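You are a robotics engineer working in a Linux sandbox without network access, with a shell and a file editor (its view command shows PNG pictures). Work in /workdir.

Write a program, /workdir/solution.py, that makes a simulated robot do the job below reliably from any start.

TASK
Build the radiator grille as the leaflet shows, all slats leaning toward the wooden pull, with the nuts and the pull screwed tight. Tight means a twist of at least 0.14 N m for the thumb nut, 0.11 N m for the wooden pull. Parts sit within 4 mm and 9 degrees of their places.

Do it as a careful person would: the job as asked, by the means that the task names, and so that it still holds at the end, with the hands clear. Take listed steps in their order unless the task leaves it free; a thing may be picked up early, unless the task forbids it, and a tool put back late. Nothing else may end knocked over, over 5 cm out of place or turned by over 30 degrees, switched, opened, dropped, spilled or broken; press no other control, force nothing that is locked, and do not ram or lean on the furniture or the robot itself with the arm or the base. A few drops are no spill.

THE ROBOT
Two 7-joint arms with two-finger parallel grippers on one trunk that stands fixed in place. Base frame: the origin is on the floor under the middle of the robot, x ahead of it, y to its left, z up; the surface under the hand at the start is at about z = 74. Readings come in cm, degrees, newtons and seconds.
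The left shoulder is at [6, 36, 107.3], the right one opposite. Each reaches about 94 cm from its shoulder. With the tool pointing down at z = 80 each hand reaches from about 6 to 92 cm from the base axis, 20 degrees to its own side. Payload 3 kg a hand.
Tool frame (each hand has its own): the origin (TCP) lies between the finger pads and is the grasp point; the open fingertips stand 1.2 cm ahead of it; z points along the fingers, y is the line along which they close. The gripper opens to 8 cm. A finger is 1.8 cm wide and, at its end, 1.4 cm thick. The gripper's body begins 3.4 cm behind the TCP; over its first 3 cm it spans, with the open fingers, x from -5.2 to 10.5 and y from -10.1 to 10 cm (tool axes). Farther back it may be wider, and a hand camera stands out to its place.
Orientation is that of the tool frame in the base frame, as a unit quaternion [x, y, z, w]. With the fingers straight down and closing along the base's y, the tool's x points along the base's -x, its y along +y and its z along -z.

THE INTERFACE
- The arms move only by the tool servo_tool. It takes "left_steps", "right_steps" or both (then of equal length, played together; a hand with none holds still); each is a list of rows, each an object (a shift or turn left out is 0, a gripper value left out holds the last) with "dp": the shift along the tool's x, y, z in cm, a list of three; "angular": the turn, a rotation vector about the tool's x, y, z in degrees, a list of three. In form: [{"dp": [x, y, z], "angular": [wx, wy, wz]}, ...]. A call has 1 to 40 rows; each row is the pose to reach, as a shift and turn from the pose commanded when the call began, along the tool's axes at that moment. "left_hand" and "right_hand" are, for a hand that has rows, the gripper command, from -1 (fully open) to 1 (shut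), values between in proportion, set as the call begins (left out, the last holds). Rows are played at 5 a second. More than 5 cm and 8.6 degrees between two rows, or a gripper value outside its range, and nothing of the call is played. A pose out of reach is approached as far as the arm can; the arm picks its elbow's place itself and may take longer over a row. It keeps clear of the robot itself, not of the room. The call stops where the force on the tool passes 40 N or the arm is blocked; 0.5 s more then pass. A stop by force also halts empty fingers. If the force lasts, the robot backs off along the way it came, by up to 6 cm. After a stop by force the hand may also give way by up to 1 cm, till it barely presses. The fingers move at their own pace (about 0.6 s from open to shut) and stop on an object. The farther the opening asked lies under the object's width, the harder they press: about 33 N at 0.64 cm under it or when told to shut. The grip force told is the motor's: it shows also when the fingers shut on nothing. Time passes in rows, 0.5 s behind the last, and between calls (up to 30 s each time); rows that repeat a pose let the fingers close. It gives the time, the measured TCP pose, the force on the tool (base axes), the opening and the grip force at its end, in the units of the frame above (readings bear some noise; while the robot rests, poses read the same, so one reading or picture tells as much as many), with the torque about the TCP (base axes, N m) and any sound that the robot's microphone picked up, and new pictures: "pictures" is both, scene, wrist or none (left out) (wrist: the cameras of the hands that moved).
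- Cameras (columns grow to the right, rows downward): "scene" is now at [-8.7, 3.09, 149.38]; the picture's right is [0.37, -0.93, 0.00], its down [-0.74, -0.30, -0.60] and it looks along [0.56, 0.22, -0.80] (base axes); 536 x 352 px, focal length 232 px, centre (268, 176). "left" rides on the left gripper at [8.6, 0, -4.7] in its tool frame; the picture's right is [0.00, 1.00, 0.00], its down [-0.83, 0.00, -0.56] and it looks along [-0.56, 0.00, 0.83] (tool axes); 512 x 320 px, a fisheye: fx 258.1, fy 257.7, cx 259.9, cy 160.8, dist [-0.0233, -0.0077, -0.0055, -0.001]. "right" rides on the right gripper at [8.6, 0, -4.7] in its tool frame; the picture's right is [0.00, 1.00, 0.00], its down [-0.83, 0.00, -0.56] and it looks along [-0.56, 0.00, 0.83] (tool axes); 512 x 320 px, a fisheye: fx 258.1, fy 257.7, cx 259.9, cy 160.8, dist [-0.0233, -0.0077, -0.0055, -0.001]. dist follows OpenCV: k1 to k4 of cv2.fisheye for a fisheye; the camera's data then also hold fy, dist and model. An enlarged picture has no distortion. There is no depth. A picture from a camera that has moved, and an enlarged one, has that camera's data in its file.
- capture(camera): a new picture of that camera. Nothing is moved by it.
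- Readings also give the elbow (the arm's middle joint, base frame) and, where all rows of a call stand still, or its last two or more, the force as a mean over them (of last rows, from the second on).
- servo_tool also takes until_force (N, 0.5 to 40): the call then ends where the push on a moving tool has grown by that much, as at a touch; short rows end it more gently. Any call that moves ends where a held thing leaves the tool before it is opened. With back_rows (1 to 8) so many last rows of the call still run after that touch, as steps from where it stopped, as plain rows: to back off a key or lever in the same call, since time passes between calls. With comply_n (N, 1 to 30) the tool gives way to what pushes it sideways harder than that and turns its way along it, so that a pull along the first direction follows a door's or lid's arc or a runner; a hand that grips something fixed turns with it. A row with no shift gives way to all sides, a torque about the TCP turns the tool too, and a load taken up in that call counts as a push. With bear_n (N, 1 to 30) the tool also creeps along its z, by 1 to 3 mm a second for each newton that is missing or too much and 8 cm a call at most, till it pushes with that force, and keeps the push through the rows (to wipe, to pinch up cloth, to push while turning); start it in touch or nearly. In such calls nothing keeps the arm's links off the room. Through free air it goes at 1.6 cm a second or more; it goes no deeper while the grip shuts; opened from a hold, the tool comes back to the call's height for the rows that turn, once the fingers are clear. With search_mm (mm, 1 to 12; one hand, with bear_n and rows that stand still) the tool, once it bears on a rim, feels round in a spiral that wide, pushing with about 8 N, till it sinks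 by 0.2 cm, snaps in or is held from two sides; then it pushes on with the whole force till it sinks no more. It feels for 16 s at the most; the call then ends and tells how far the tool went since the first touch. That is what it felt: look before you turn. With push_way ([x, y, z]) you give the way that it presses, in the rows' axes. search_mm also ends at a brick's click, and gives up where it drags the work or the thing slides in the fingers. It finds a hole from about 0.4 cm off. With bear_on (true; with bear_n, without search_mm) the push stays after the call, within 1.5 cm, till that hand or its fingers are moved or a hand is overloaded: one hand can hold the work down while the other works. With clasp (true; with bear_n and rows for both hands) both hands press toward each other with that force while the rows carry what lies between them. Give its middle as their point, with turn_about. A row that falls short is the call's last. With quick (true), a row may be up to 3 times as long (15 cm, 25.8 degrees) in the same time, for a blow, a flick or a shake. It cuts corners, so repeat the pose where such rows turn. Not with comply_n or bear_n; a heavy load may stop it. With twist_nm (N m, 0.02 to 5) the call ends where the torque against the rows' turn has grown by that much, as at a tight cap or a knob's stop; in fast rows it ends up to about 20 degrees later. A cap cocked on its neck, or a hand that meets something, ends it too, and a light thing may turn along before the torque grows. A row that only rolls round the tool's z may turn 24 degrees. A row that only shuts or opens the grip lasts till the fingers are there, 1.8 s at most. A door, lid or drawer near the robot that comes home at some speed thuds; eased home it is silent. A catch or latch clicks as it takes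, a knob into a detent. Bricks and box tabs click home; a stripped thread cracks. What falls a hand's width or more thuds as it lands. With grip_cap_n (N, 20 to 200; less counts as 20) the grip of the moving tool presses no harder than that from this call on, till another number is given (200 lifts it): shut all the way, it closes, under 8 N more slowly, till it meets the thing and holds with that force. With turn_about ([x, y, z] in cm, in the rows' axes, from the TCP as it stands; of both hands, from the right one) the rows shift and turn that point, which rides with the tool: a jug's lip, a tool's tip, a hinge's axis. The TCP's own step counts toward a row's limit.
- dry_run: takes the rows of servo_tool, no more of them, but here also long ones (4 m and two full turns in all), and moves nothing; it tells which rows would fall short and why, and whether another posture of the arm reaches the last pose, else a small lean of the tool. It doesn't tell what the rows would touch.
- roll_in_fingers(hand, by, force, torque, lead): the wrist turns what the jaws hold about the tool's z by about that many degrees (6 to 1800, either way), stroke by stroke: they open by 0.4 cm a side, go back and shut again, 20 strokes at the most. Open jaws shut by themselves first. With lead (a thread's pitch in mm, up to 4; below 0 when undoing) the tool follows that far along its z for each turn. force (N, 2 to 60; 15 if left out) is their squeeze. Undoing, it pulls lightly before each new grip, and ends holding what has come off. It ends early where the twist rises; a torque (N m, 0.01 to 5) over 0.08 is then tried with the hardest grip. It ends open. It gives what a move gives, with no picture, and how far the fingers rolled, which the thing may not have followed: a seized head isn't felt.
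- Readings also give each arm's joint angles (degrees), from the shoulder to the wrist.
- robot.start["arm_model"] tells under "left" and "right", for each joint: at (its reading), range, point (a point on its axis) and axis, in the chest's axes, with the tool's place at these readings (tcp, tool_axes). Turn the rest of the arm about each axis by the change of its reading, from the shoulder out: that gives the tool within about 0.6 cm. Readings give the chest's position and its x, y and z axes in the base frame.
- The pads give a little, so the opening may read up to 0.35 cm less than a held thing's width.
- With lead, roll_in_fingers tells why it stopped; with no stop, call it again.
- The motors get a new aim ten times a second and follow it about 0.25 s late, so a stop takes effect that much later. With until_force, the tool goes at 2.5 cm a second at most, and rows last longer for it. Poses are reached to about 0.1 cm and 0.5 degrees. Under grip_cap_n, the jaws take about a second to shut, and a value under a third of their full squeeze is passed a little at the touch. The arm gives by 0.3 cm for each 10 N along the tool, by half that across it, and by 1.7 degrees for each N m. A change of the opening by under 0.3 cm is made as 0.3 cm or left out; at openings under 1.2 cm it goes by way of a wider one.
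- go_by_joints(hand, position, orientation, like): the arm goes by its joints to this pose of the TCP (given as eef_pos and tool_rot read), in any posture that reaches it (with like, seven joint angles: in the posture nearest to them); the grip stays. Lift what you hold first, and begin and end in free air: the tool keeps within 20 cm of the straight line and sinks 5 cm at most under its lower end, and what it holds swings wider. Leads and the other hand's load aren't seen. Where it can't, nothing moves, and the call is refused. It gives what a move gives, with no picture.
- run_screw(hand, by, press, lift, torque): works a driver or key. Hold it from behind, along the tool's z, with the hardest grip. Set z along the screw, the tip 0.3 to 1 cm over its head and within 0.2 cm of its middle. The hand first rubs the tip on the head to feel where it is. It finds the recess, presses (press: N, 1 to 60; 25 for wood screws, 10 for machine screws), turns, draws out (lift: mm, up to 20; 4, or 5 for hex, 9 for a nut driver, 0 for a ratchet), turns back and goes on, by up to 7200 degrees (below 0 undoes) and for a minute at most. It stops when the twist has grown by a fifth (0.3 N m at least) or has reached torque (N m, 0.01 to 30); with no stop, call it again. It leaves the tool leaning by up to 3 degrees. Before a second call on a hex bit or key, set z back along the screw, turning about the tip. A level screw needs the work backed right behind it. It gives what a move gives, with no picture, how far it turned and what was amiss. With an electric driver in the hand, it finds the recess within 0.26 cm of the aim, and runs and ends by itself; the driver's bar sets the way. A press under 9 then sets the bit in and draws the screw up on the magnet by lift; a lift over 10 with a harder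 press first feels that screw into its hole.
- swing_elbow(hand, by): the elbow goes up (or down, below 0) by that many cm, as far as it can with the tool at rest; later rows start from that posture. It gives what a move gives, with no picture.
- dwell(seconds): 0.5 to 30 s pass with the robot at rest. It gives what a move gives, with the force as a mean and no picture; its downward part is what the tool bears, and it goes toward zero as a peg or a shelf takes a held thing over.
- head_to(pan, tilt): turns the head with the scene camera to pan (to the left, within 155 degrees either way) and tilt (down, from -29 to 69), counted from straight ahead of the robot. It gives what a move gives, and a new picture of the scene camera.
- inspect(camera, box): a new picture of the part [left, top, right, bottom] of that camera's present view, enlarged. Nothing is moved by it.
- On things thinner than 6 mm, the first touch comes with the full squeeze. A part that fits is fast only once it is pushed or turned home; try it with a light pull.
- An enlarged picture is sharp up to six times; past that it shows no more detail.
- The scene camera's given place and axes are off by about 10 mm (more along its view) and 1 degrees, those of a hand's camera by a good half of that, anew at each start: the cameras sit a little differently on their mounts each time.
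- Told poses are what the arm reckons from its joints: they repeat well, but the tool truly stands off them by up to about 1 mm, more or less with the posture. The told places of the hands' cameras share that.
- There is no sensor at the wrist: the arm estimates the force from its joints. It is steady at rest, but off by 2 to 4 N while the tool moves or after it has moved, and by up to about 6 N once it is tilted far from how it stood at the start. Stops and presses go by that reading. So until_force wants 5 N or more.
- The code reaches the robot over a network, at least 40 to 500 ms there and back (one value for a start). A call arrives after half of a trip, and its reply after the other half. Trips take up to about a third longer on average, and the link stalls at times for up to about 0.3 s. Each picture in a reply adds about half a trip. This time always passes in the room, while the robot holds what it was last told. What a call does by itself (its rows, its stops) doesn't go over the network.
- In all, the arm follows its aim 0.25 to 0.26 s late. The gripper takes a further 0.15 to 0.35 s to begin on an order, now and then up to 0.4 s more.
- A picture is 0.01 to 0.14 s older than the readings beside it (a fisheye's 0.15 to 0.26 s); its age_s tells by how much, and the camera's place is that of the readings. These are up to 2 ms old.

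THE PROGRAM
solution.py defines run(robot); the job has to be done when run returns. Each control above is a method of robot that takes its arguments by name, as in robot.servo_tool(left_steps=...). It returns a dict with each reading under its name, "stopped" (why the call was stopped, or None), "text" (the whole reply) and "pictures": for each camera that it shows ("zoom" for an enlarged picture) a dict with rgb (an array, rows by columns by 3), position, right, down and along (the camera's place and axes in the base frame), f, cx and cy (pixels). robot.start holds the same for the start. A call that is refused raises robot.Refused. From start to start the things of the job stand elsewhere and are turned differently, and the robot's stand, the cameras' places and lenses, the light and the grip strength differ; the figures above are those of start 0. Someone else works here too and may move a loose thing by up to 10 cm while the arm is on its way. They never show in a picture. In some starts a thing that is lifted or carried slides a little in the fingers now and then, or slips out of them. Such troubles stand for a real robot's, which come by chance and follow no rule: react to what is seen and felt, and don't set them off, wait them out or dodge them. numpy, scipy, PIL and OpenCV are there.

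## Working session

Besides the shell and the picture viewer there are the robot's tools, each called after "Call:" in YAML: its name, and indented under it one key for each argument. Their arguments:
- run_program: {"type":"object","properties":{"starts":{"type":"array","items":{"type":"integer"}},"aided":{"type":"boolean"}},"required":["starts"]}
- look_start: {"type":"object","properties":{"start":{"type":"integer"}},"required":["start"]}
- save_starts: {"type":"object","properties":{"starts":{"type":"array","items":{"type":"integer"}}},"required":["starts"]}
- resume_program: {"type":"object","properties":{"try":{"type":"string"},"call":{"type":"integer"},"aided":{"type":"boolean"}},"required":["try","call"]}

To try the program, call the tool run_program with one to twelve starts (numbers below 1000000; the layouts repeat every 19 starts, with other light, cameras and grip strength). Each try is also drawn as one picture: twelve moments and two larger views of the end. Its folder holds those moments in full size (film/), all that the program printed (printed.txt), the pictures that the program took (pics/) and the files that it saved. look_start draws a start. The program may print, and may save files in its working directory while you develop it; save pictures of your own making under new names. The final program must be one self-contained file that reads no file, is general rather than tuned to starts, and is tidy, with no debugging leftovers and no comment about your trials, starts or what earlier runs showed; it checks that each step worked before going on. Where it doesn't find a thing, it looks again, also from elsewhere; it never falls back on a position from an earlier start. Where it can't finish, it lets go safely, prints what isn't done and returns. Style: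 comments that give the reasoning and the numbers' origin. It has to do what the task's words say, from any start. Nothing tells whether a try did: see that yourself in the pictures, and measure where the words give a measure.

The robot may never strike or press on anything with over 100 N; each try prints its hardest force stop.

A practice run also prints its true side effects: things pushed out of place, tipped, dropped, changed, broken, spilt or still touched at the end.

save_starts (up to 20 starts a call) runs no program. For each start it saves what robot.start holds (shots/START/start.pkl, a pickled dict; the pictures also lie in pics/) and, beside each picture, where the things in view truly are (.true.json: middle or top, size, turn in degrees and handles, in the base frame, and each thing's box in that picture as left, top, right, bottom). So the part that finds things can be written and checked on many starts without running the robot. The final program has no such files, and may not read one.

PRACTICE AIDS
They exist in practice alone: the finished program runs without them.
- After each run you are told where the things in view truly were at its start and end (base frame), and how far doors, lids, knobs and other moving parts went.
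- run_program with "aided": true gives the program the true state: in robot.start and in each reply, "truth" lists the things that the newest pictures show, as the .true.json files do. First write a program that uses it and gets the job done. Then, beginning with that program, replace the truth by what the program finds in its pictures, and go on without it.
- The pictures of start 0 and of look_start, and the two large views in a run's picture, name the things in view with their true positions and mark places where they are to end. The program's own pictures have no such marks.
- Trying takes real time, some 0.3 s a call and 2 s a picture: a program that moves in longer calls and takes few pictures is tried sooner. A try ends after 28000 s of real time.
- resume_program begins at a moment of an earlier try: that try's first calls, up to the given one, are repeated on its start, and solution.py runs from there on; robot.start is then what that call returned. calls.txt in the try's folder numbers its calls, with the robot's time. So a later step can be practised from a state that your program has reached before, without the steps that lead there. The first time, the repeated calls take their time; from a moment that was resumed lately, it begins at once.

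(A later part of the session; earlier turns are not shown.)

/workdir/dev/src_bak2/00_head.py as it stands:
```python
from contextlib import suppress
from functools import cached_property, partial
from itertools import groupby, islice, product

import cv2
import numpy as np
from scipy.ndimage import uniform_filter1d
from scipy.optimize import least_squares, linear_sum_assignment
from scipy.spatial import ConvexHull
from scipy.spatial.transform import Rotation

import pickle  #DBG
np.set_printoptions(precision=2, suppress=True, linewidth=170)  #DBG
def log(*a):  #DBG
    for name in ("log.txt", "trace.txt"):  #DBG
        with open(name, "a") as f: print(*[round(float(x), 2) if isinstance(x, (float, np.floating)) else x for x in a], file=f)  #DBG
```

```bash
cd /workdir/dev; cat src/00_head.py src/10_geometry.py src/15_parts.py src/20_vision.py
```

```text
from contextlib import suppress
from functools import cached_property, partial
from itertools import islice, product

import cv2
import numpy as np
from scipy.ndimage import uniform_filter1d
from scipy.optimize import least_squares, linear_sum_assignment
from scipy.spatial import ConvexHull
from scipy.spatial.transform import Rotation

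import pickle  #DBG
np.set_printoptions(precision=2, suppress=True, linewidth=170)  #DBG
def log(*a):  #DBG
    for name in ("log.txt", "trace.txt"):  #DBG
        with open(name, "a") as f: print(*[round(float(x), 2) if isinstance(x, (float, np.floating)) else x for x in a], file=f)  #DBG
# ----------------------------------------------------------------------------------------------
# Poses
# ----------------------------------------------------------------------------------------------

X, Y, Z = np.eye(3)
DOWN = np.diag([-1.0, 1.0, -1.0])  # the tool pointing down and closing along the base's y


def turn(axis, degrees):
    """The rotation matrix for a turn about a unit axis."""
    return Rotation.from_rotvec(np.radians(degrees) * np.asarray(axis, float)).as_matrix()


def unit(v):
    return v / np.maximum(np.linalg.norm(v, axis=-1, keepdims=True), 1e-12)


def wrap(degrees, period=360.0):
    return (degrees + period / 2) % period - period / 2


def heading(v):
    return np.degrees(np.arctan2(v[1], v[0]))


def least(choices):
    """Of tuples that begin with a cost, the cheapest."""
    return min(choices, key=lambda choice: choice[0])


class Pose:
    """A rigid placement: rotation matrix R and position p. a @ b is b given in a's axes."""

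    def __init__(self, p=(0, 0, 0), R=np.eye(3)):
        self.p, self.R = np.array(p, float), np.array(R, float)

    def __matmul__(self, other):
        return Pose(self.at(other.p), self.R @ other.R)

    def inverse(self):
        return Pose(-self.R.T @ self.p, self.R.T)

    def at(self, points):
        """Points given in this pose's axes, in the parent's axes."""
        return np.asarray(points, float) @ self.R.T + self.p

    def local(self, points):
        return (np.asarray(points, float) - self.p) @ self.R

    def shifted(self, by):
        """Shifted along the parent's axes."""
        return Pose(self.p + by, self.R)

    def stepped(self, step):
        """Shifted by step[:3] and turned by the rotation vector step[3:] (radians), in its own axes."""
        return self @ Pose(step[:3], Rotation.from_rotvec(step[3:]).as_matrix())

    def moved(self, x=0.0, y=0.0, z=0.0):
        """Shifted along its own axes."""
        return self @ Pose((x, y, z))

    def turned(self, axis, degrees):
        """Turned about one of its own axes."""
        return self @ Pose(R=turn(axis, degrees))

    def step_to(self, other):
        return np.r_[self.local(other.p), Rotation.from_matrix(self.R.T @ other.R).as_rotvec()]

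    def apart(self, other):
        """Distance (cm) and angle (degrees) between two poses."""
        step = self.step_to(other)
        return np.linalg.norm(step[:3]), np.degrees(np.linalg.norm(step[3:]))

    @property
    def yaw(self):
        return heading(self.R[:, 0])


def flat(x, y, z, yaw=0.0):
    return Pose((x, y, z), turn(Z, yaw))


# ----------------------------------------------------------------------------------------------
# Shapes: what a camera can see of a part (its edges) and what the part hides (convex solids)
# ----------------------------------------------------------------------------------------------

class Shape:
    def __init__(self):
        self.points = np.zeros((0, 3))     # samples along the edges
        self.tangents = np.zeros((0, 3))
        self.faces = np.zeros((0, 2, 3))   # on a round surface: the normals on both sides, else zeros
        self.solids = []                   # each as rows (normal, offset) of its bounding planes
        self.corners = []                  # the corners of each solid

    @cached_property
    def bounds(self):
        corners = np.vstack(self.corners)
        return corners.min(0), corners.max(0)

    @cached_property
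    def spine(self):
        """Points along the middle line of its longest way."""
        low, high = self.bounds
        longest = np.diag(high - low)[(high - low).argmax()]
        return (low + high) / 2 + np.outer(np.linspace(-0.45, 0.45, 9), longest)

    def _add(self, points, tangents, faces=0.0):
        self.points = np.vstack([self.points, points])
        self.tangents = np.vstack([self.tangents, np.broadcast_to(tangents, points.shape)])
        self.faces = np.vstack([self.faces, np.broadcast_to(faces, (len(points), 2, 3))])

    def line(self, a, b, spacing=0.5, faces=0.0):
        a, b = np.array(a, float), np.array(b, float)
        count = max(1, round(np.linalg.norm(b - a) / spacing))
        self._add(a + np.outer((np.arange(count) + 0.5) / count, b - a), unit(b - a), faces)

    def outline(self, corners, spacing=0.5):
        for a, b in zip(corners, [*corners[1:], corners[0]]):
            self.line(a, b, spacing)

    def circle(self, centre, radius, count=20):
        angles = np.arange(count) * 2 * np.pi / count
        out = np.c_[np.cos(angles), np.sin(angles), np.zeros(count)]
        self._add(np.asarray(centre) + radius * out, np.cross(Z, out))

    def solid(self, corners):
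        self.corners.append(np.array(corners, float))
        self.solids.append(np.unique(ConvexHull(corners).equations.round(6), axis=0))

    def block(self, xs, ys, zs):
        self.solid([(x, y, z) for x in xs for y in ys for z in zs])

    def lathe(self, foot, profile, spacing=0.25, sides=32):
        """A round solid on an upright axis; profile lists (radius, height). Its contour depends on the view."""
        angles = np.arange(sides) * 2 * np.pi / sides
        out = np.c_[np.cos(angles), np.sin(angles), np.zeros(sides)]
        rings = [np.asarray(foot) + radius * out + height * Z for radius, height in profile]
        for low, high in zip(rings, rings[1:]):
            normals = unit(np.cross(np.roll(low, -1, 0) - low, high - low))
            for k in range(sides):
                self.line(low[k], high[k], spacing, normals[[k - 1, k]])
            self.solid(np.vstack([low[::2], high[::2]]))


class Thing:
    """A shape at a pose in the base frame."""

    def __init__(self, name, shape, pose):
        self.name, self.shape, self.pose = name, shape, pose

    def distance(self, points):
        """About how far points are from a thing of one solid, erring on the near side; inside it, minus the depth."""
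        planes, = self.shape.solids
        beyond = self.pose.local(points) @ planes[:, :3].T + planes[:, 3]
        return np.linalg.norm(beyond.clip(0), axis=-1) + beyond.max(-1).clip(None, 0)

    def hides(self, points, eye):
        """Which of the points lie behind (or inside) this thing, seen from the eye."""
        points, eye = self.pose.local(points), self.pose.local(eye)
        hidden, rays = np.zeros(len(points), bool), unit(points - eye)
        for planes, corners in zip(self.shape.solids, self.shape.corners):
            towards = unit(corners - eye)  # rays outside the cone round the solid's corners can be passed over
            middle = unit(towards.sum(0))
            cone = (towards @ middle).min()
            near = (rays @ middle >= (cone if cone > 0 else -1)) & ~hidden
            if not near.any():
                continue
            # The solid is shrunk by 0.2 mm so that it doesn't hide its own front edges.
            out_at_point = points[near] @ planes[:, :3].T + planes[:, 3] + 0.02
            rise = eye @ planes[:, :3].T + planes[:, 3] + 0.02 - out_at_point
            cut = -out_at_point / np.where(np.abs(rise) < 1e-9, 1e-9, rise)
            enter = np.where(rise <= -1e-9, cut, 0).max(1).clip(0)
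            leave = np.where(rise > -1e-9, cut, 1).min(1).clip(None, 1)
            hidden[near] = enter < leave
        return hidden


class Balls:
    """Spheres that stand for a part of the robot."""

    def __init__(self, centres, radii):
        self.centres, self.radii = np.array(centres, float), np.array(radii, float)

    def hides(self, points, eye):
        rays, towards = points - eye, self.centres - eye
        along = (rays @ towards.T / (rays ** 2).sum(1)[:, None]).clip(0, 1)
        return (np.linalg.norm(along[..., None] * rays[:, None] - towards, axis=2) < self.radii).any(1)

    def gaps(self, centres, radii):
        """The distance from each of the given spheres to the nearest of these."""
        return (np.linalg.norm(centres[..., None, :] - self.centres, axis=-1) - self.radii).min(-1) - radii


def box_distance(points, low, high):
    """Distance from points to a box along the axes; inside it, minus the depth."""
    beyond = np.maximum(low - points, points - high)
    return np.linalg.norm(beyond.clip(0), axis=-1) + beyond.max(-1).clip(None, 0)
# ----------------------------------------------------------------------------------------------
# The kit, in cm, as measured in enlarged pictures. Each part's origin is the middle of its
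# underside, with x along its length. The frame's +x points to the pull, a rail's the way it leans.
# ----------------------------------------------------------------------------------------------

TABLE = 74.0                      # the work surface, from the robot's description
STUD_X, STUD_Y, STUD_TOP = 16.2, 7.4, 6.2
PULL_STUD_X, PULL_STUD_TOP = 16.7, 2.55
FRAME_BED = 1.4                   # the face that the rails lie on
BAR_HALF_LENGTH, BAR_HALF_WIDTH, BAR_HOLE = 17.5, 1.1, 0.4
RAIL_HEIGHT, STRIP_HEIGHT = 3.0, 0.8
STRIP_REST = 1.2                  # the strips wait on a stand this high
SLOTS, SLOT_PITCH, LEAN = 11, 2.6, 30.0
SLAT_HALF_LENGTH, SLAT_HALF_THICKNESS, SLAT_HEIGHT = 8.5, 0.3, 2.4
SLAT_REST = 0.6                   # the slats wait on edge in a rack, this far above the table
NUT_RADIUS, NUT_HEIGHT = 1.1, 1.2
PULL_PROFILE = [(1.1, 0), (1.1, 1.3), (0.81, 2.05), (0.81, 2.87), (1.4, 3.3), (1.4, 4.4), (1.13, 4.66)]
PULL_HEIGHT = 4.66
PULL_SLOPE = 5.2                  # degrees; lying down, the pull rests on the rims of its foot and its head
THREAD_MM = 1.0
LEAFLET_LEAN = 25.0


def slot_middle(k, height):
    """Where the middle line of slot k (0 is farthest from the pull) is at a height above the rail's underside."""
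    return (k - SLOTS // 2) * SLOT_PITCH + (height - 1.8) * np.tan(np.radians(LEAN))


def frame_shape():
    shape = Shape()
    # The boards' edges are rounded, so their contours show a little inside the true corners.
    length, low, bed = 18.48, 0.08, FRAME_BED - 0.02
    for z in (low, bed):
        shape.outline([(14.73, 5.52, z), (-14.73, 5.52, z), (-14.73, -5.52, z), (14.73, -5.52, z)], 0.6)
    shape.outline([(length, 10, low), (-length, 10, low), (-length, -10, low), (length, -10, low)], 0.6)
    lip = [(8.67, bed), (8.67, 2.68), (8.99, 2.99), (10, 2.99), (10, low)]
    for side in (-1, 1):
        shape.block((-length, length), (side * 5.52, side * 10), (low, bed))
        shape.block((side * 14.73, side * length), (-10, 10), (low, bed))
        shape.solid([(x, side * y, z) for x in (-length, length) for y, z in lip])
        shape.line((side * length, -8.67, bed), (side * length, 8.67, bed), 0.4)
        for y, z in (lip[0], lip[1], lip[3]):
            shape.line((-length, side * y, z), (length, side * y, z), 0.6)
        for end in (-1, 1):
            for (y0, z0), (y1, z1) in zip(lip, lip[1:]):
                shape.line((end * length, side * y0, z0), (end * length, side * y1, z1), 0.4)
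            shape.lathe((end * STUD_X, side * STUD_Y, 0), [(0.29, 3.0), (0.29, STUD_TOP - 0.1)], 0.4, 16)
    shape.lathe((PULL_STUD_X, 0, 0), [(0.29, FRAME_BED + 0.1), (0.29, PULL_STUD_TOP - 0.1)], 0.3, 16)
    return shape


def bar_holes(shape, height):
    for end in (-1, 1):
        shape.circle((end * STUD_X, 0, height), BAR_HOLE)


def rail_shape():
    shape = Shape()
    length, width, top, floor, half = BAR_HALF_LENGTH, BAR_HALF_WIDTH, RAIL_HEIGHT, 0.6, 0.41
    profile, teeth = [(-length, 0), (-length, top)], []
    wall = [(-length, floor), (-length, top)]
    for k in range(SLOTS):
        over = [(slot_middle(k, 2.8) - half, top), (slot_middle(k, 2.8) - half, 2.8),
                (slot_middle(k, floor) - half, floor)]
        teeth.append(wall + over)
        wall = [(slot_middle(k, floor) + half, floor), (slot_middle(k, 2.77) + half, 2.77),
                (slot_middle(k, 2.77) + half + 0.29, top)]
        profile += over + wall
    profile += [(length, top), (length, 0)]
    for tooth in [*teeth, wall + [(length, top), (length, floor)]]:
        shape.solid([(x, y, z) for x, z in tooth for y in (-width, width)])
    shape.block((-length, length), (-width, width), (0, floor))
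    for y in (-width, width):
        shape.outline([(x, y, z) for x, z in profile], 0.6)
    for x, z in profile:
        if z in (0, top):
            shape.line((x, -width, z), (x, width, z), 0.45)
    bar_holes(shape, top)
    return shape


def strip_shape():
    shape = Shape()
    length, width = BAR_HALF_LENGTH, BAR_HALF_WIDTH - 0.01
    shape.block((-length, length), (-width, width), (0, STRIP_HEIGHT))
    for z in (0, STRIP_HEIGHT):
        for side in (-1, 1):
            shape.line((-length, side * width, z), (length, side * width, z), 0.6)
            shape.line((side * length, -width, z), (side * length, width, z), 0.25)
    bar_holes(shape, STRIP_HEIGHT)
    return shape


def slat_shape():
    shape = Shape()
    length, half, top, bevel = SLAT_HALF_LENGTH, SLAT_HALF_THICKNESS, SLAT_HEIGHT, 0.1
    section = [(half, bevel), (half, top - bevel), (half - bevel, top), (bevel - half, top),
               (-half, top - bevel), (-half, bevel), (bevel - half, 0), (half - bevel, 0)]
    shape.solid([(x, y, z) for x in (-length, length) for y, z in section])
    for side in (-1, 1):
        for z in (bevel, top - bevel):
            shape.line((-length, side * half, z), (length, side * half, z), 0.5)
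        for z in (0, top):
            shape.line((side * length, bevel - half, z), (side * length, half - bevel, z), 0.07)
        for y in (-half, half):
            shape.line((side * length, y, bevel), (side * length, y, top - bevel), 0.3)
    return shape


def nut_shape():
    shape = Shape()
    shape.lathe((0, 0, 0), [(NUT_RADIUS, 0.1), (NUT_RADIUS, NUT_HEIGHT - 0.1)], 0.15)
    shape.lathe((0, 0, 0), [(1.0, NUT_HEIGHT - 0.11), (1.0, NUT_HEIGHT)], 1.0)
    shape.circle((0, 0, NUT_HEIGHT), 0.3, 24)
    for z in (0.1, NUT_HEIGHT - 0.1):
        shape.circle((0, 0, z), NUT_RADIUS, 40)
    return shape


def pull_shape():
    shape = Shape()
    shape.lathe((0, 0, 0), PULL_PROFILE, 0.15)
    for radius, z in (PULL_PROFILE[0], *PULL_PROFILE[4:]):
        shape.circle((0, 0, z), radius, 32)
    shape.circle((0, 0, 0), 0.3, 10)
    return shape


def leaflet_shape():
    """An A3 sheet that stands as a tent with a second one; its origin is the middle of its foot, x points behind it."""
    shape = Shape()
    apex = np.radians(2 * LEAFLET_LEAN)
    section = [(0, 0), (0, 29.7), (29.7 * np.sin(apex), 29.7 * (1 - np.cos(apex)))]
    shape.solid([(x, y, z) for x, z in section for y in (-21, 21)])
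    shape.outline([(0, -21, 0), (0, 21, 0), (0, 21, 29.7), (0, -21, 29.7)], 1.0)
    return shape


def holder_shape(half_length, half_width, height):
    shape = Shape()
    shape.block((-half_length, half_length), (-half_width, half_width), (0, height))
    return shape


SHAPES = {"frame": frame_shape(), "rail": rail_shape(), "strip": strip_shape(), "slat": slat_shape(),
          "nut": nut_shape(), "pull": pull_shape(), "leaflet": leaflet_shape(),
          "stand": holder_shape(10.8, 4.3, STRIP_REST), "rack": holder_shape(5.3, 16.8, SLAT_REST)}


def part(name, pose):
    return Thing(name, SHAPES[name], pose)


# ----------------------------------------------------------------------------------------------
# Pictures, and fitting shapes to their edges
# ----------------------------------------------------------------------------------------------

class Mount:
    """How a camera truly sits against its told place. It is learnt from the pictures of each run."""

    def __init__(self, shift_cm, turn_degrees):
        self.pose = self.anchor = Pose()
        self.spread = np.r_[shift_cm * np.array([1, 1, 2.5]), [np.radians(turn_degrees)] * 3]  # more along its view
        self.bench_tint = None  # the bench top's colour in this camera, which carries its colour cast

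    def step(self, step):
        self.pose = self.pose.stepped(step)


class View:
    """A picture with its camera's data; blockers are the robot's own parts that stand in it."""

    def __init__(self, picture, mount, blockers=()):
        self.rgb = picture["rgb"].astype(np.float32)
        axes = np.column_stack([picture["right"], picture["down"], picture["along"]])
        self.told = Pose(picture["position"], Rotation.from_matrix(axes).as_matrix())
        self.focal = np.array([picture["f"], picture.get("fy", picture["f"])])
        self.centre = np.array([picture["cx"], picture["cy"]])
        self.fisheye = picture.get("dist")
        self.mount, self.blockers = mount, list(blockers)

    @property
    def pose(self):
        return self.told @ self.mount.pose

    def project(self, points):
        """Pixel places (column, row); points behind the camera come out far off the picture."""
        local = self.pose.local(points)
        across, depth = local[..., :2], local[..., 2:]
        if self.fisheye is None:
            plane = across / np.maximum(depth, 1e-3)
        else:
            radius = np.linalg.norm(across, axis=-1, keepdims=True) + 1e-9
            angle = np.minimum(np.arctan2(radius, depth), 1.3)
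            bend = 1 + sum(k * angle ** (2 * n + 2) for n, k in enumerate(self.fisheye))
            plane = across / radius * angle * bend
        return plane * self.focal + self.centre - PIXEL_CENTRE

    def holds(self, pixels, margin=3):
        size = np.array(self.rgb.shape[1::-1])
        inside = ((pixels >= margin) & (pixels <= size - 1 - margin)).all(-1)
        if self.fisheye is not None:  # the lens's image circle ends about 57 degrees off its axis
            inside &= np.linalg.norm((pixels - self.centre) / self.focal, axis=-1) < 0.94
        return inside

    def clear_of(self, points, things=()):
        """Which points are hidden neither by the robot nor by the given things."""
        clear, eye = np.ones(len(points), bool), self.pose.p
        for thing in [*things, *self.blockers]:
            if clear.any():
                clear[clear] = ~thing.hides(points[clear], eye)
        return clear

    def sees(self, points, things=()):
        seen = self.holds(self.project(points))
        seen[seen] = self.clear_of(points[seen], things)
        return seen

    def colours(self, pixels):
        """Colours at an array (rows, columns, 2) of pixel places."""
        return cv2.remap(self.rgb, pixels.astype(np.float32), None, cv2.INTER_LINEAR,
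                         borderMode=cv2.BORDER_REPLICATE)

    def pixels_per_cm(self, point):
        return self.focal[0] / np.linalg.norm(point - self.pose.p)


class Edges:
    """The samples of a thing's edges that one view can see."""

    def __init__(self, view, thing, others):
        shape, pose = thing.shape, thing.pose
        to_eye = pose.local(view.pose.p) - shape.points
        facing = np.einsum("nfk,nk->nf", shape.faces, to_eye)
        keep = facing[:, 0] * facing[:, 1] <= 0
        keep &= np.abs((unit(to_eye) * shape.tangents).sum(1)) < 0.97  # edges seen end on have no direction
        keep[keep] = view.sees(pose.at(shape.points[keep]), [thing, *others])
        self.view, self.thing = view, thing
        self.points, self.tangents = shape.points[keep], shape.tangents[keep]

    def in_picture(self):
        """Pixel places, the edges' normals there, and how far a sample crosses its edge per cm of shift."""
        points = self.thing.pose.at(self.points)
        pixels = self.view.project(points)
        slopes = np.stack([(self.view.project(points + 1e-3 * axis) - pixels) / 1e-3 for axis in (X, Y, Z)], -1)
        along = unit(np.einsum("nij,nj->ni", slopes, self.tangents @ self.thing.pose.R.T))
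        normals = np.c_[-along[:, 1], along[:, 0]]
        return pixels, normals, np.einsum("ni,nij->nj", normals, slopes)

    def contrast(self, pixels, normals, offsets):
        """Edge strength along each normal, relative to the local brightness, so that shade doesn't matter."""
        along = np.c_[normals[:, 1], -normals[:, 0]]
        steps = np.r_[offsets[0] - 1, offsets[0] - 0.5, offsets, offsets[-1] + 0.5, offsets[-1] + 1]
        places = pixels[:, None] + steps[None, :, None] * normals[:, None]
        colours = sum(self.view.colours(places + k * along[:, None]) for k in (-2, -1, 0, 1, 2)) / 5
        change = colours[:, 4:] + colours[:, 3:-1] - colours[:, 1:-3] - colours[:, :-4]
        level = uniform_filter1d(colours.mean(2), 13, axis=1)[:, 2:-2]
        return np.linalg.norm(change, axis=2) / (level + 15)

    def measure(self, reach_cm):
        """For each sample: pixels from the model's edge to the picture's, its weight, and in_picture's slopes."""
        pixels, normals, slopes = self.in_picture()
        reach = np.maximum(reach_cm * np.linalg.norm(slopes, axis=1), 2.0)
        half = min(np.ceil(reach.max()), 60)
        offsets = np.arange(-half, half + 0.25, 0.5)
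        strength = self.contrast(pixels, normals, offsets)
        peak = np.zeros_like(strength)
        middle = strength[:, 1:-1]
        peak[:, 1:-1] = middle * ((middle >= strength[:, :-2]) & (middle > strength[:, 2:]))
        nearness = np.clip(1 - (offsets / reach[:, None]) ** 2, 0, None)
        best = (peak / (peak + 0.5) * nearness).argmax(1).clip(1, len(offsets) - 2)
        rows = np.arange(len(best))
        before, top, after = (strength[rows, best + k] for k in (-1, 0, 1))
        gap = offsets[best] + 0.25 * (before - after) / np.minimum(before - 2 * top + after, -1e-6)
        found = peak[rows, best] * (nearness[rows, best] > 0)
        return np.where(found > 0, gap, 0), np.clip((found - EDGE_FAINT) / EDGE_CLEAR, 0, 1), slopes


PIXEL_CENTRE = 0.5   # the cameras' cx and cy count from a pixel's corner, arrays from its middle
EDGE_FAINT = 0.08    # edge strength that grain alone reaches
EDGE_CLEAR = 0.25    # this much more, and an edge counts in full

# How far a fit may move a thing along and about three axes (cm, radians); 0 keeps that freedom fixed.
FIXED = np.zeros(6)
ON_TABLE = np.array([3, 3, 0, 0, 0, 0.3])
LEVEL = np.array([3, 3, 1, 0, 0, 0.3])
FREE = np.array([3, 3, 3, 0.3, 0.3, 0.3])
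# How far from the model's edges (cm) a fit looks for the picture's, round by round.
FINE = (0.35, 0.25, 0.15, 0.1, 0.1)
ROUGH = (0.8, 0.6, 0.4, 0.3, 0.2, 0.15, 0.1)
WIDE = (2.0, 1.5, 1.2, *ROUGH)


class Group:
    """Things that a fit moves as one, along and about the axes of a pivot (or the base's, at the first thing)."""

    def __init__(self, things, spread, pivot=None):
        self.things, self.spread = things, spread
        self.pose = self.anchor = pivot or Pose(things[0].pose.p)
        self.places = [self.pose.inverse() @ thing.pose for thing in things]

    def step(self, step):
        self.pose = self.pose.stepped(step)
        for thing, place in zip(self.things, self.places):
            thing.pose = self.pose @ place

    def put(self, pose):
        self.pose = self.anchor = pose
        self.step(np.zeros(6))


def fit(views, groups, others=(), mounts=(), reaches=FINE, unseen=0.0):
    """Moves groups of things, and camera mounts, till the shapes' edges lie on those in the pictures.

    Each round looks for edges within one of the reaches and solves a robust least-squares problem.
    Returns, for each group, the share of its visible edge samples that have an edge where they should
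    (or unseen, where next to nothing of it is in view).
    """
    movers = [*groups, *mounts]
    things = list(dict.fromkeys([*(thing for group in groups for thing in group.things), *others]))
    prior = 1 / np.maximum(np.concatenate([mover.spread for mover in movers]), 1e-7) ** 2
    for round_, reach in enumerate(reaches):
        if round_ % 3 == 0:  # what hides what changes little from round to round
            all_edges = [(k, Edges(view, thing, [other for other in things if other is not thing]))
                         for view in views for k, group in enumerate(groups) for thing in group.things]
        rows, gaps, weights, scales, owners = [], [], [], [], []
        for k, edges in all_edges:
            if len(edges.points) < 3:
                continue
            gap, weight, slopes = edges.measure(reach)
            row, view, points = np.zeros((len(gap), len(prior))), edges.view, edges.thing.pose.at(edges.points)
            for mover, axes, sign in ((groups[k], groups[k].pose, 1), (view.mount, view.pose, -1)):
                if mover in movers:
                    own, column = slopes @ axes.R, 6 * movers.index(mover)
                    row[:, column:column + 6] = sign * np.c_[own, np.cross(axes.local(points), own)]
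            # Gaps are judged in cm at the thing, but never finer than the pixels allow.
            per_cm = np.maximum(np.linalg.norm(slopes, axis=1), 1e-6)
            sigma = np.hypot(0.02 * per_cm, 0.4)
            rows.append(row / sigma[:, None])
            gaps.append(gap / sigma)
            weights.append(weight)
            scales.append(np.maximum(reach * per_cm / 4, 0.6) / sigma)
            owners.append(np.full(len(gap), k))
        if not rows:
            return [unseen] * len(groups)
        rows, gaps, weights, scales, owners = map(np.concatenate, (rows, gaps, weights, scales, owners))
        moved = np.concatenate([mover.anchor.step_to(mover.pose) for mover in movers])
        step = np.zeros(len(prior))
        for widen in (3, 2, 1, 1, 1):
            # Neighbouring samples share their errors, so about ten of them count as one against the prior.
            w = 0.1 * weights / (1 + ((gaps - rows @ step) / (scales * widen)) ** 2) ** 2
            step = np.linalg.solve(rows.T @ (rows * w[:, None]) + np.diag(prior), rows.T @ (w * gaps) - prior * moved)
        for k, mover in enumerate(movers):
            mover.step(step[6 * k:6 * k + 6])
    hit = (weights > 0.2) * (np.abs(gaps - rows @ step) < 2.2)
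    return [hit[owners == k].mean() if (owners == k).sum() >= 12 else unseen for k in range(len(groups))]


def best_fit(views, thing, guesses, spread, others, pivot=None):
    """Fits a thing from several guesses, the likeliest first, and leaves it at the best. Returns its share."""
    results = []
    for guess in guesses:
        thing.pose = guess
        share, = fit(views, [Group([thing], spread, pivot)], others, reaches=ROUGH)
        results.append((-share - (0 if results else 0.02), share, thing.pose))
        if share > 0.97:
            break
    _, share, thing.pose = least(results)
    return share


def align(views, sightings, group):
    """First guess of a camera's mount: it has to bring each view's own sighting of a thing to one true place."""
    mount, thing = views[0].mount, group.things[0]
    corners = np.vstack(thing.shape.corners)[::16]
    wanted = [view.project(pose.at(corners)) for view, pose in zip(views, sightings)]
    spread = np.r_[mount.spread, group.spread]

    def misses(scaled):
        mount.pose, group.pose = mount.anchor, group.anchor
        mount.step((scaled * spread)[:6])
        group.step((scaled * spread)[6:])
        shown = [view.project(thing.pose.at(corners)) - pixels for view, pixels in zip(views, wanted)]
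        return np.r_[np.ravel(shown) / 3, scaled]

    misses(least_squares(misses, np.zeros(12), loss="soft_l1").x)
```

```bash
cd /workdir/dev; cat src/25_find.py src/30_arm.py
```

```text
# ----------------------------------------------------------------------------------------------
# Finding things
# ----------------------------------------------------------------------------------------------

def tint(colours):
    """Log brightness, redness and yellowness. The last two hardly change with light and shade."""
    red, green, blue = np.moveaxis(np.log(colours + 4), -1, 0)
    return np.stack([(red + green + blue) / 3, red - green, green - blue], -1)


class Map:
    """Pictures from one place, laid out on a level plane: what lies in that plane shows in its true size."""

    CELL = 0.25

    def __init__(self, views, height, area):
        (x0, y0), (x1, y1) = area
        self.corner, self.eye = np.array([x0, y0, height]), views[0].pose.p
        xs, ys = np.meshgrid(np.arange(x0, x1, self.CELL), np.arange(y0, y1, self.CELL))
        self.points = np.dstack([xs, ys, np.full(xs.shape, height)])
        colours, self.seen = np.zeros(self.points.shape, np.float32), np.zeros(xs.shape, bool)
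        for view in sorted(views, key=lambda view: view.focal[0]):  # the sharpest view goes on top
            pixels = view.project(self.points)
            inside = view.holds(pixels)
            colours[inside] = view.colours(pixels)[inside]
            self.seen |= inside
        coarse = self.points[::4, ::4]
        blocked = ~views[0].clear_of(coarse.reshape(-1, 3)).reshape(coarse.shape[:2])
        self.seen &= ~np.kron(blocked, np.ones((4, 4), bool))[:xs.shape[0], :xs.shape[1]]
        self.tint = tint(cv2.GaussianBlur(colours, (0, 0), 0.6))
        mount = views[0].mount
        if mount.bench_tint is None:  # in a camera's first, wide look, the bench is the commonest colour
            tints = self.tint[self.seen][::7]
            cells, counts = np.unique((tints[:, 1:] * 10).round(), axis=0, return_counts=True)
            near = np.abs(tints[:, 1:] * 10 - cells[counts.argmax()]).max(1) < 1
            mount.bench_tint = np.median(tints[near], axis=0)
        self.tint = (self.tint - mount.bench_tint).astype(np.float32) * self.seen[..., None]
        self.bare = self.seen & (np.abs(self.tint[..., 1]) < 0.14) & (np.abs(self.tint[..., 2]) < 0.35)

    def cells(self, points):
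        """Column and row at which points in space show."""
        points = np.asarray(points, float)
        stretch = (self.eye[2] - self.corner[2]) / np.maximum(self.eye[2] - points[..., 2:], 1.0)
        return (self.eye + (points - self.eye) * stretch - self.corner)[..., :2] / self.CELL

    def cover(self, things, margin=0.0):
        """The cells in which these things show."""
        mask = np.zeros(self.seen.shape, np.uint8)
        for thing in things:
            for corners in thing.shape.corners:
                hull = cv2.convexHull((self.cells(thing.pose.at(corners)) * 16).clip(-1e6, 1e6).astype(np.int32))
                cv2.fillConvexPoly(mask, hull, 1, shift=4)
        brush = np.ones((2 * round(abs(margin) / self.CELL) + 1,) * 2)
        return (cv2.dilate if margin > 0 else cv2.erode)(mask, brush) > 0

    def like(self, name):
        """How well each cell's colour suits a kind of part, from 0 to 1."""
        low, high = np.array(TINTS[name], np.float32).T
        return (1 - np.maximum(low - self.tint, self.tint - high).max(2) / 0.1).clip(0, 1) * self.seen

    def rectangles(self, length, width, like, around, count):
        """The best places (score, x, y, yaw) for a rectangle with edges, like inside it and around round it."""
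        cell, (rows, columns) = self.CELL, self.seen.shape
        half = np.array([length, width]) / 2 / cell
        box = tuple(max(1, 2 * round(h - 0.5) + 1) for h in half)
        ring = tuple(size + 8 for size in box)
        layers = np.dstack([self.tint * (1, 2, 1), like, around, self.seen]).astype(np.float32)
        used = np.argwhere(like > 0.5)[:, ::-1]
        found = []
        for yaw in np.arange(0, 180, 180 if length == width else min(15, 70 / length)) if len(used) else ():
            R = turn(Z, -yaw)[:2, :2]
            low, high = (used @ R.T).min(0) - 8, (used @ R.T).max(0) + 8
            size = tuple((high - low).astype(int))
            shades, rest = (cv2.warpAffine(layers[..., k:k + 3], np.c_[R, -low], size) for k in (0, 3))
            inside = cv2.blur(rest[..., 0], box)
            score = inside * (cv2.blur(rest[..., 1], ring) * np.prod(ring) - cv2.blur(rest[..., 1], box) * np.prod(box))
            score /= np.prod(ring) - np.prod(box)
            whole = cv2.erode(rest[..., 2], np.ones((3, 3)))
            for axis, weight in ((0, 0.5), (1, 1.0)):  # the ends, then the long sides
                slope = cv2.Sobel(shades, -1, 1 - axis, axis)
                edge = np.minimum(np.sqrt(cv2.transform(slope * slope, np.ones((1, 3)))) / 1.6, 1) * whole
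                edge = cv2.blur(edge, (box[0], 1) if axis else (1, box[1]))
                shift = max(1, round(half[axis]))
                one, other = np.roll(edge, shift, 1 - axis), np.roll(edge, -shift, 1 - axis)
                score += inside * weight * (np.minimum(one, other) * 0.7 + np.maximum(one, other) * 0.3)
            peaks = np.argwhere((score >= cv2.dilate(score, np.ones((5, box[0] // 2 | 1)))) & (inside > 0.45))
            for row, column in peaks[np.argsort(-score[tuple(peaks.T)])[:count]]:
                found.append((score[row, column], *(self.corner[:2] + (low + (column, row)) @ R * cell), yaw))
        best = []
        for place in sorted(found, reverse=True):
            offsets = [flat(x, y, 0, yaw).local((*place[1:3], 0)) for _, x, y, yaw in best]
            if all(abs(u) > length / 2 or abs(v) > max(width / 2, 1) for u, v, _ in offsets) and len(best) < count:
                best.append(place)
        return best


# Ranges of (brightness, redness, yellowness) against the bench top, as sampled from pictures of the kit.
TINTS = {"frame": [(-3, 3), (0.6, 2.0), (0.3, 2.0)], "strip": [(-3, 3), (0.54, 2.0), (0.25, 2.0)],
         "rail": [(-3, 3), (0.3, 0.6), (0.0, 0.55)], "slat": [(-3, 3), (0.13, 0.42), (-0.2, 0.45)],
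         "nut": [(-3, 3), (0.3, 0.75), (0.45, 2.0)], "pull": [(-3, 0.1), (0.36, 1.5), (-0.2, 0.45)],
         "leaflet": [(0, 3), (0.22, 0.5), (-0.4, 0.03)]}

# The ways a part can rest: the length and width of what shows from above, that face's height over the
# bench, and the part's pose against the middle of its footprint.
LYING_PULL = Pose((-PULL_HEIGHT / 2, 0, PULL_PROFILE[0][0]), turn(Y, 90 - PULL_SLOPE))
RESTS = {
    "frame": [(29.4, 11.0, FRAME_BED, Pose())],  # its window
    "rail": [(35, 2.2, 3.0, Pose())],
    "strip": [(35, 2.2, STRIP_REST + STRIP_HEIGHT, Pose((0, 0, STRIP_REST)))],
    "slat": [(17, 0.5, SLAT_REST + SLAT_HEIGHT, Pose((0, 0, SLAT_REST)))],
    "nut": [(2.0, 2.0, 0.8, Pose())],
    "pull": [(4.7, 2.4, 1.25, LYING_PULL)],
}
# What the outline from above leaves open, as shifts and turns to try: a rail's slots repeat, and rail
# and pull each have a front and a back.
DOUBTS = {"rail": [(shift, twist) for shift in (0, -SLOT_PITCH, SLOT_PITCH) for twist in (0, 180)],
          "pull": [(0, twist) for twist in (0, -20, 20, 180, 160, 200)]}
SURE = 0.45  # true sightings score above this, false ones below


def sightings(name, rests, views, area, known, count):
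    """Looks for parts of one kind in what the known things leave unexplained.

    Returns up to count things, the surest first; sureness is the share of a thing's edges that
    show times the share of its outline that has its colour.
    """
    found = []
    for length, width, height, resting in rests:
        plan = Map(views, TABLE + height, area)
        hidden = plan.cover(known, 0.25) | ~plan.seen
        like, around = np.where(hidden, 0.3, plan.like(name)), plan.bare | hidden
        inside = plan.bare * cv2.dilate(like, np.ones((61, 61))) if name == "frame" else like
        for score, x, y, yaw in plan.rectangles(length, width, inside, like if name == "frame" else around, count + 2 + count // 3):
            trials = []
            for shift, twist in DOUBTS.get(name, [(0, 0)]):
                thing = part(name, flat(x, y, TABLE, yaw + twist).moved(shift) @ resting)
                # The frame is sought before the camera's true place is known, so it may seem to be off the table.
                spread, reaches = (FREE, WIDE) if name == "frame" else (ON_TABLE, ROUGH)
                share, = fit(views, [Group([thing], spread)], known, reaches=reaches)
                outline = plan.cover([thing], -0.25)
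                shown = outline & ~hidden
                ring = plan.cover([thing], 1.0) & ~plan.cover([thing], 0.5)
                if shown.sum() >= 8:
                    thing.sureness = share * like[shown].mean() * (around[ring].mean() if length < 10 else 1)
                    thing.sureness *= min(1, 2.5 * shown.sum() / outline.sum())  # a mere sliver proves little
                    thing.score, thing.share = score, share  #DBG
                    trials.append(thing)
            found += sorted(trials, key=lambda thing: -thing.sureness)[:1]
    kept = []
    for thing in sorted(found, key=lambda thing: -thing.sureness):
        if thing.sureness > SURE and not any(overlap(thing, other) for other in kept):
            kept.append(thing)
    return kept[:count]


def overlap(a, b):
    """Whether two sightings claim the same room: the middle line of one runs through the other."""
    low, high = b.shape.bounds
    return box_distance(b.pose.local(a.pose.at(a.shape.spine)), low, high).min() < 0.3


def find_leaflets(views):
    """Large sheets of paper that stand on the bench. The foot of each is its long side toward the robot."""
    plan = Map(views, TABLE, ((45, -90), (115, 80)))
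    paper = cv2.morphologyEx((plan.like("leaflet") > 0.5).astype(np.uint8), cv2.MORPH_CLOSE, np.ones((3, 3)))
    count, labels, stats, _ = cv2.connectedComponentsWithStats(cv2.morphologyEx(paper, cv2.MORPH_OPEN, np.ones((4, 4))))
    leaflets = []
    for label in np.flatnonzero(stats[:, cv2.CC_STAT_AREA] * plan.CELL ** 2 > 80)[1:]:
        hull = cv2.convexHull(plan.points[labels == label][:, :2].astype(np.float32), clockwise=True)
        corners = cv2.approxPolyDP(hull, 0.8, True)[:, 0]
        sides = np.roll(corners, -1, 0) - corners
        k = (sides[:, 1] - np.abs(sides[:, 0])).argmax()
        # If only a part of the foot shows, it is the part nearer the middle of the view.
        along = unit(sides[k])
        ends = sorted([corners[k] + 21 * along, corners[k] + sides[k] - 21 * along], key=lambda end: -abs(end[1] - 15))
        foot = flat(*ends[0], TABLE, heading(along) - 90)
        leaflets.append(part("leaflet", foot.turned(Y, LEAFLET_LEAN)))
        fit(views, [Group(leaflets[-1:], np.array([1, 1, 0, 0, 0.03, 0.05]), foot)], reaches=ROUGH)
    return leaflets


def bench_edges(views, area):
    """Where the bench top ends toward the robot (x) and on the left (y)."""
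    plan = Map(views, TABLE, area)
    top = cv2.morphologyEx(plan.bare.astype(np.uint8), cv2.MORPH_OPEN, np.ones((5, 5)))
    _, labels, stats, _ = cv2.connectedComponentsWithStats(top)
    wide = np.flatnonzero(stats[:, cv2.CC_STAT_AREA] * plan.CELL ** 2 > 200)[1:]
    top = np.isin(labels, wide)
    fronts = [row[on, 0].min() for row, on in zip(plan.points, top) if on.sum() > 40]
    lefts = [column[on, 1].max() for column, on in zip(plan.points.swapaxes(0, 1), top.T) if on.sum() > 40]
    return np.median(fronts), np.percentile(lefts, 80)

# ----------------------------------------------------------------------------------------------
# Kinematics. The robot keeps its arms off itself but not off the room, so postures are chosen here.
# ----------------------------------------------------------------------------------------------

def spins(axis, degrees):
    """Rotation matrices about one axis for an array of angles."""
    K, angles = np.cross(np.eye(3), axis), np.radians(degrees)[..., None, None]
    return np.eye(3) + np.sin(angles) * K + (1 - np.cos(angles)) * (K @ K)


def apply(R, v):
    return np.einsum("...ij,...j->...i", R, v)


def angle_about(axis, a, b):
    """The turn about an axis that carries a round to b."""
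    return np.degrees(np.arctan2(np.cross(a, b) @ axis, (a * b).sum(-1) - (a @ axis) * (b @ axis)))


def two_turns(outer, inner, a, b, branch):
    """The turns about two axes at right angles that carry a to b; NaN where there are none."""
    on_outer, on_inner = b @ outer, a @ inner
    across = branch * np.sqrt((b * b).sum(-1) - on_outer ** 2 - on_inner ** 2)
    between = np.outer(on_outer, outer) + np.outer(on_inner, inner) + np.outer(across, np.cross(outer, inner))
    return angle_about(outer, between, b), angle_about(inner, a, between)


class Chain:
    """An arm's joints, from robot.start["arm_model"]."""

    # Balls that cover the hand, in the tool's axes: fingers, both ends of the body, camera, flange.
    HAND = np.array([(0, 3, -1.5, 3.5), (0, -3, -1.5, 3.5), (-1, 6.5, -7, 5), (-1, -6.5, -7, 5),
                     (8.6, 0, -5.5, 2.7), (0, 0, -13.5, 6.5)])
    RADII = np.r_[7, 7, 7, 7, 6.5, 6.5, 6.5, 6.5, 5, 5, 6, HAND[:, 3]]
    ARM, ELBOW = slice(0, 11), slice(3, 8)  # which of the balls cover what

    def __init__(self, start, side):
        model, chest = start["arm_model"][side], np.array(start["chest position"])
        self.rest, self.limits = np.array(model["at"], float), np.array(model["range"], float)
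        self.points, self.axes = model["point"] + chest, unit(np.array(model["axis"], float))
        self.tool = Pose(model["tcp"] + chest, Rotation.from_matrix(np.transpose(model["tool_axes"])).as_matrix())
        self.inward = -1 if side == "left" else 1
        self.roll_sense = np.sign(self.axes[6] @ self.tool.R[:, 2])  # the arms mirror each other

    def forward(self, joints):
        """For rows of joint angles: the tool's position and rotation, and the balls that cover the arm."""
        R, p, points, axes = np.tile(np.eye(3), (len(joints), 1, 1)), np.zeros((len(joints), 3)), [], []
        for point, axis, angles in zip(self.points, self.axes, (joints - self.rest).T):
            points.append(R @ point + p)
            axes.append(R @ axis)
            R = R @ spins(axis, angles)
            p = points[-1] - R @ point
        p, R = R @ self.tool.p + p, R @ self.tool.R
        shoulder, upper, elbow, wrist = points[1:5]
        back = axes[4] * np.sign(((elbow - wrist) * axes[4]).sum(1, keepdims=True))
        bulge = wrist + 8 * self.inward * axes[5]  # the forearm passes the wrist on the robot's side
        balls = [shoulder + 6.5 * axes[1], shoulder - 6.5 * axes[1], (shoulder + upper) / 2, upper,
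                 elbow + 6 * axes[3], elbow - 6 * axes[3], wrist + 36 * back, wrist + 25 * back, bulge + 12 * back,
                 bulge, wrist, *(p + R @ ball for ball in self.HAND[:, :3])]
        return p, R, np.stack(balls, 1)

    @np.errstate(invalid="ignore")
    def postures(self, pose, margin=5):
        """All postures for a pose. With the last joint sampled, the other six follow in closed form."""
        axes, shoulder, elbow, wrist = self.axes, self.points[0], self.points[3], self.points[4]
        grids = np.meshgrid(np.arange(*self.limits[6], 2.0), (-1, 1), (-1, 1), (-1, 1))
        last, bend, wrist_branch, shoulder_branch = (grid.ravel() for grid in grids)
        whole, undo = pose @ self.tool.inverse(), spins(axes[6], self.rest[6] - last)
        R = whole.R @ undo  # what the first six joints have to do together
        reach = whole.at(undo @ (wrist - self.points[6]) + self.points[6]) - shoulder
        lower, upper = wrist - elbow, shoulder - elbow
        cosine = (lower @ lower + upper @ upper - (reach ** 2).sum(1)) / 2 / np.sqrt((lower @ lower) * (upper @ upper))
        q4 = angle_about(axes[3], lower, upper) + bend * np.degrees(np.arccos(cosine))
        q5, q6 = two_turns(axes[4], axes[5], -apply(R.transpose(0, 2, 1), reach), spins(axes[3], -q4) @ upper - lower,
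                           wrist_branch)
        R = R @ spins(axes[5], -q6) @ spins(axes[4], -q5) @ spins(axes[3], -q4)
        q1, q2 = two_turns(axes[0], axes[1], axes[2], R @ axes[2], shoulder_branch)
        q3 = angle_about(axes[2], axes[3], spins(axes[1], -q2) @ spins(axes[0], -q1) @ R @ axes[3])
        middle = self.limits.mean(1)
        joints = wrap(np.c_[q1, q2, q3, q4, q5, q6, last - self.rest[6]] + self.rest - middle) + middle
        return joints[self.margins(joints).min(1) > margin]

    def margins(self, joints):
        return np.minimum(joints - self.limits[:, 0], self.limits[:, 1] - joints)
```

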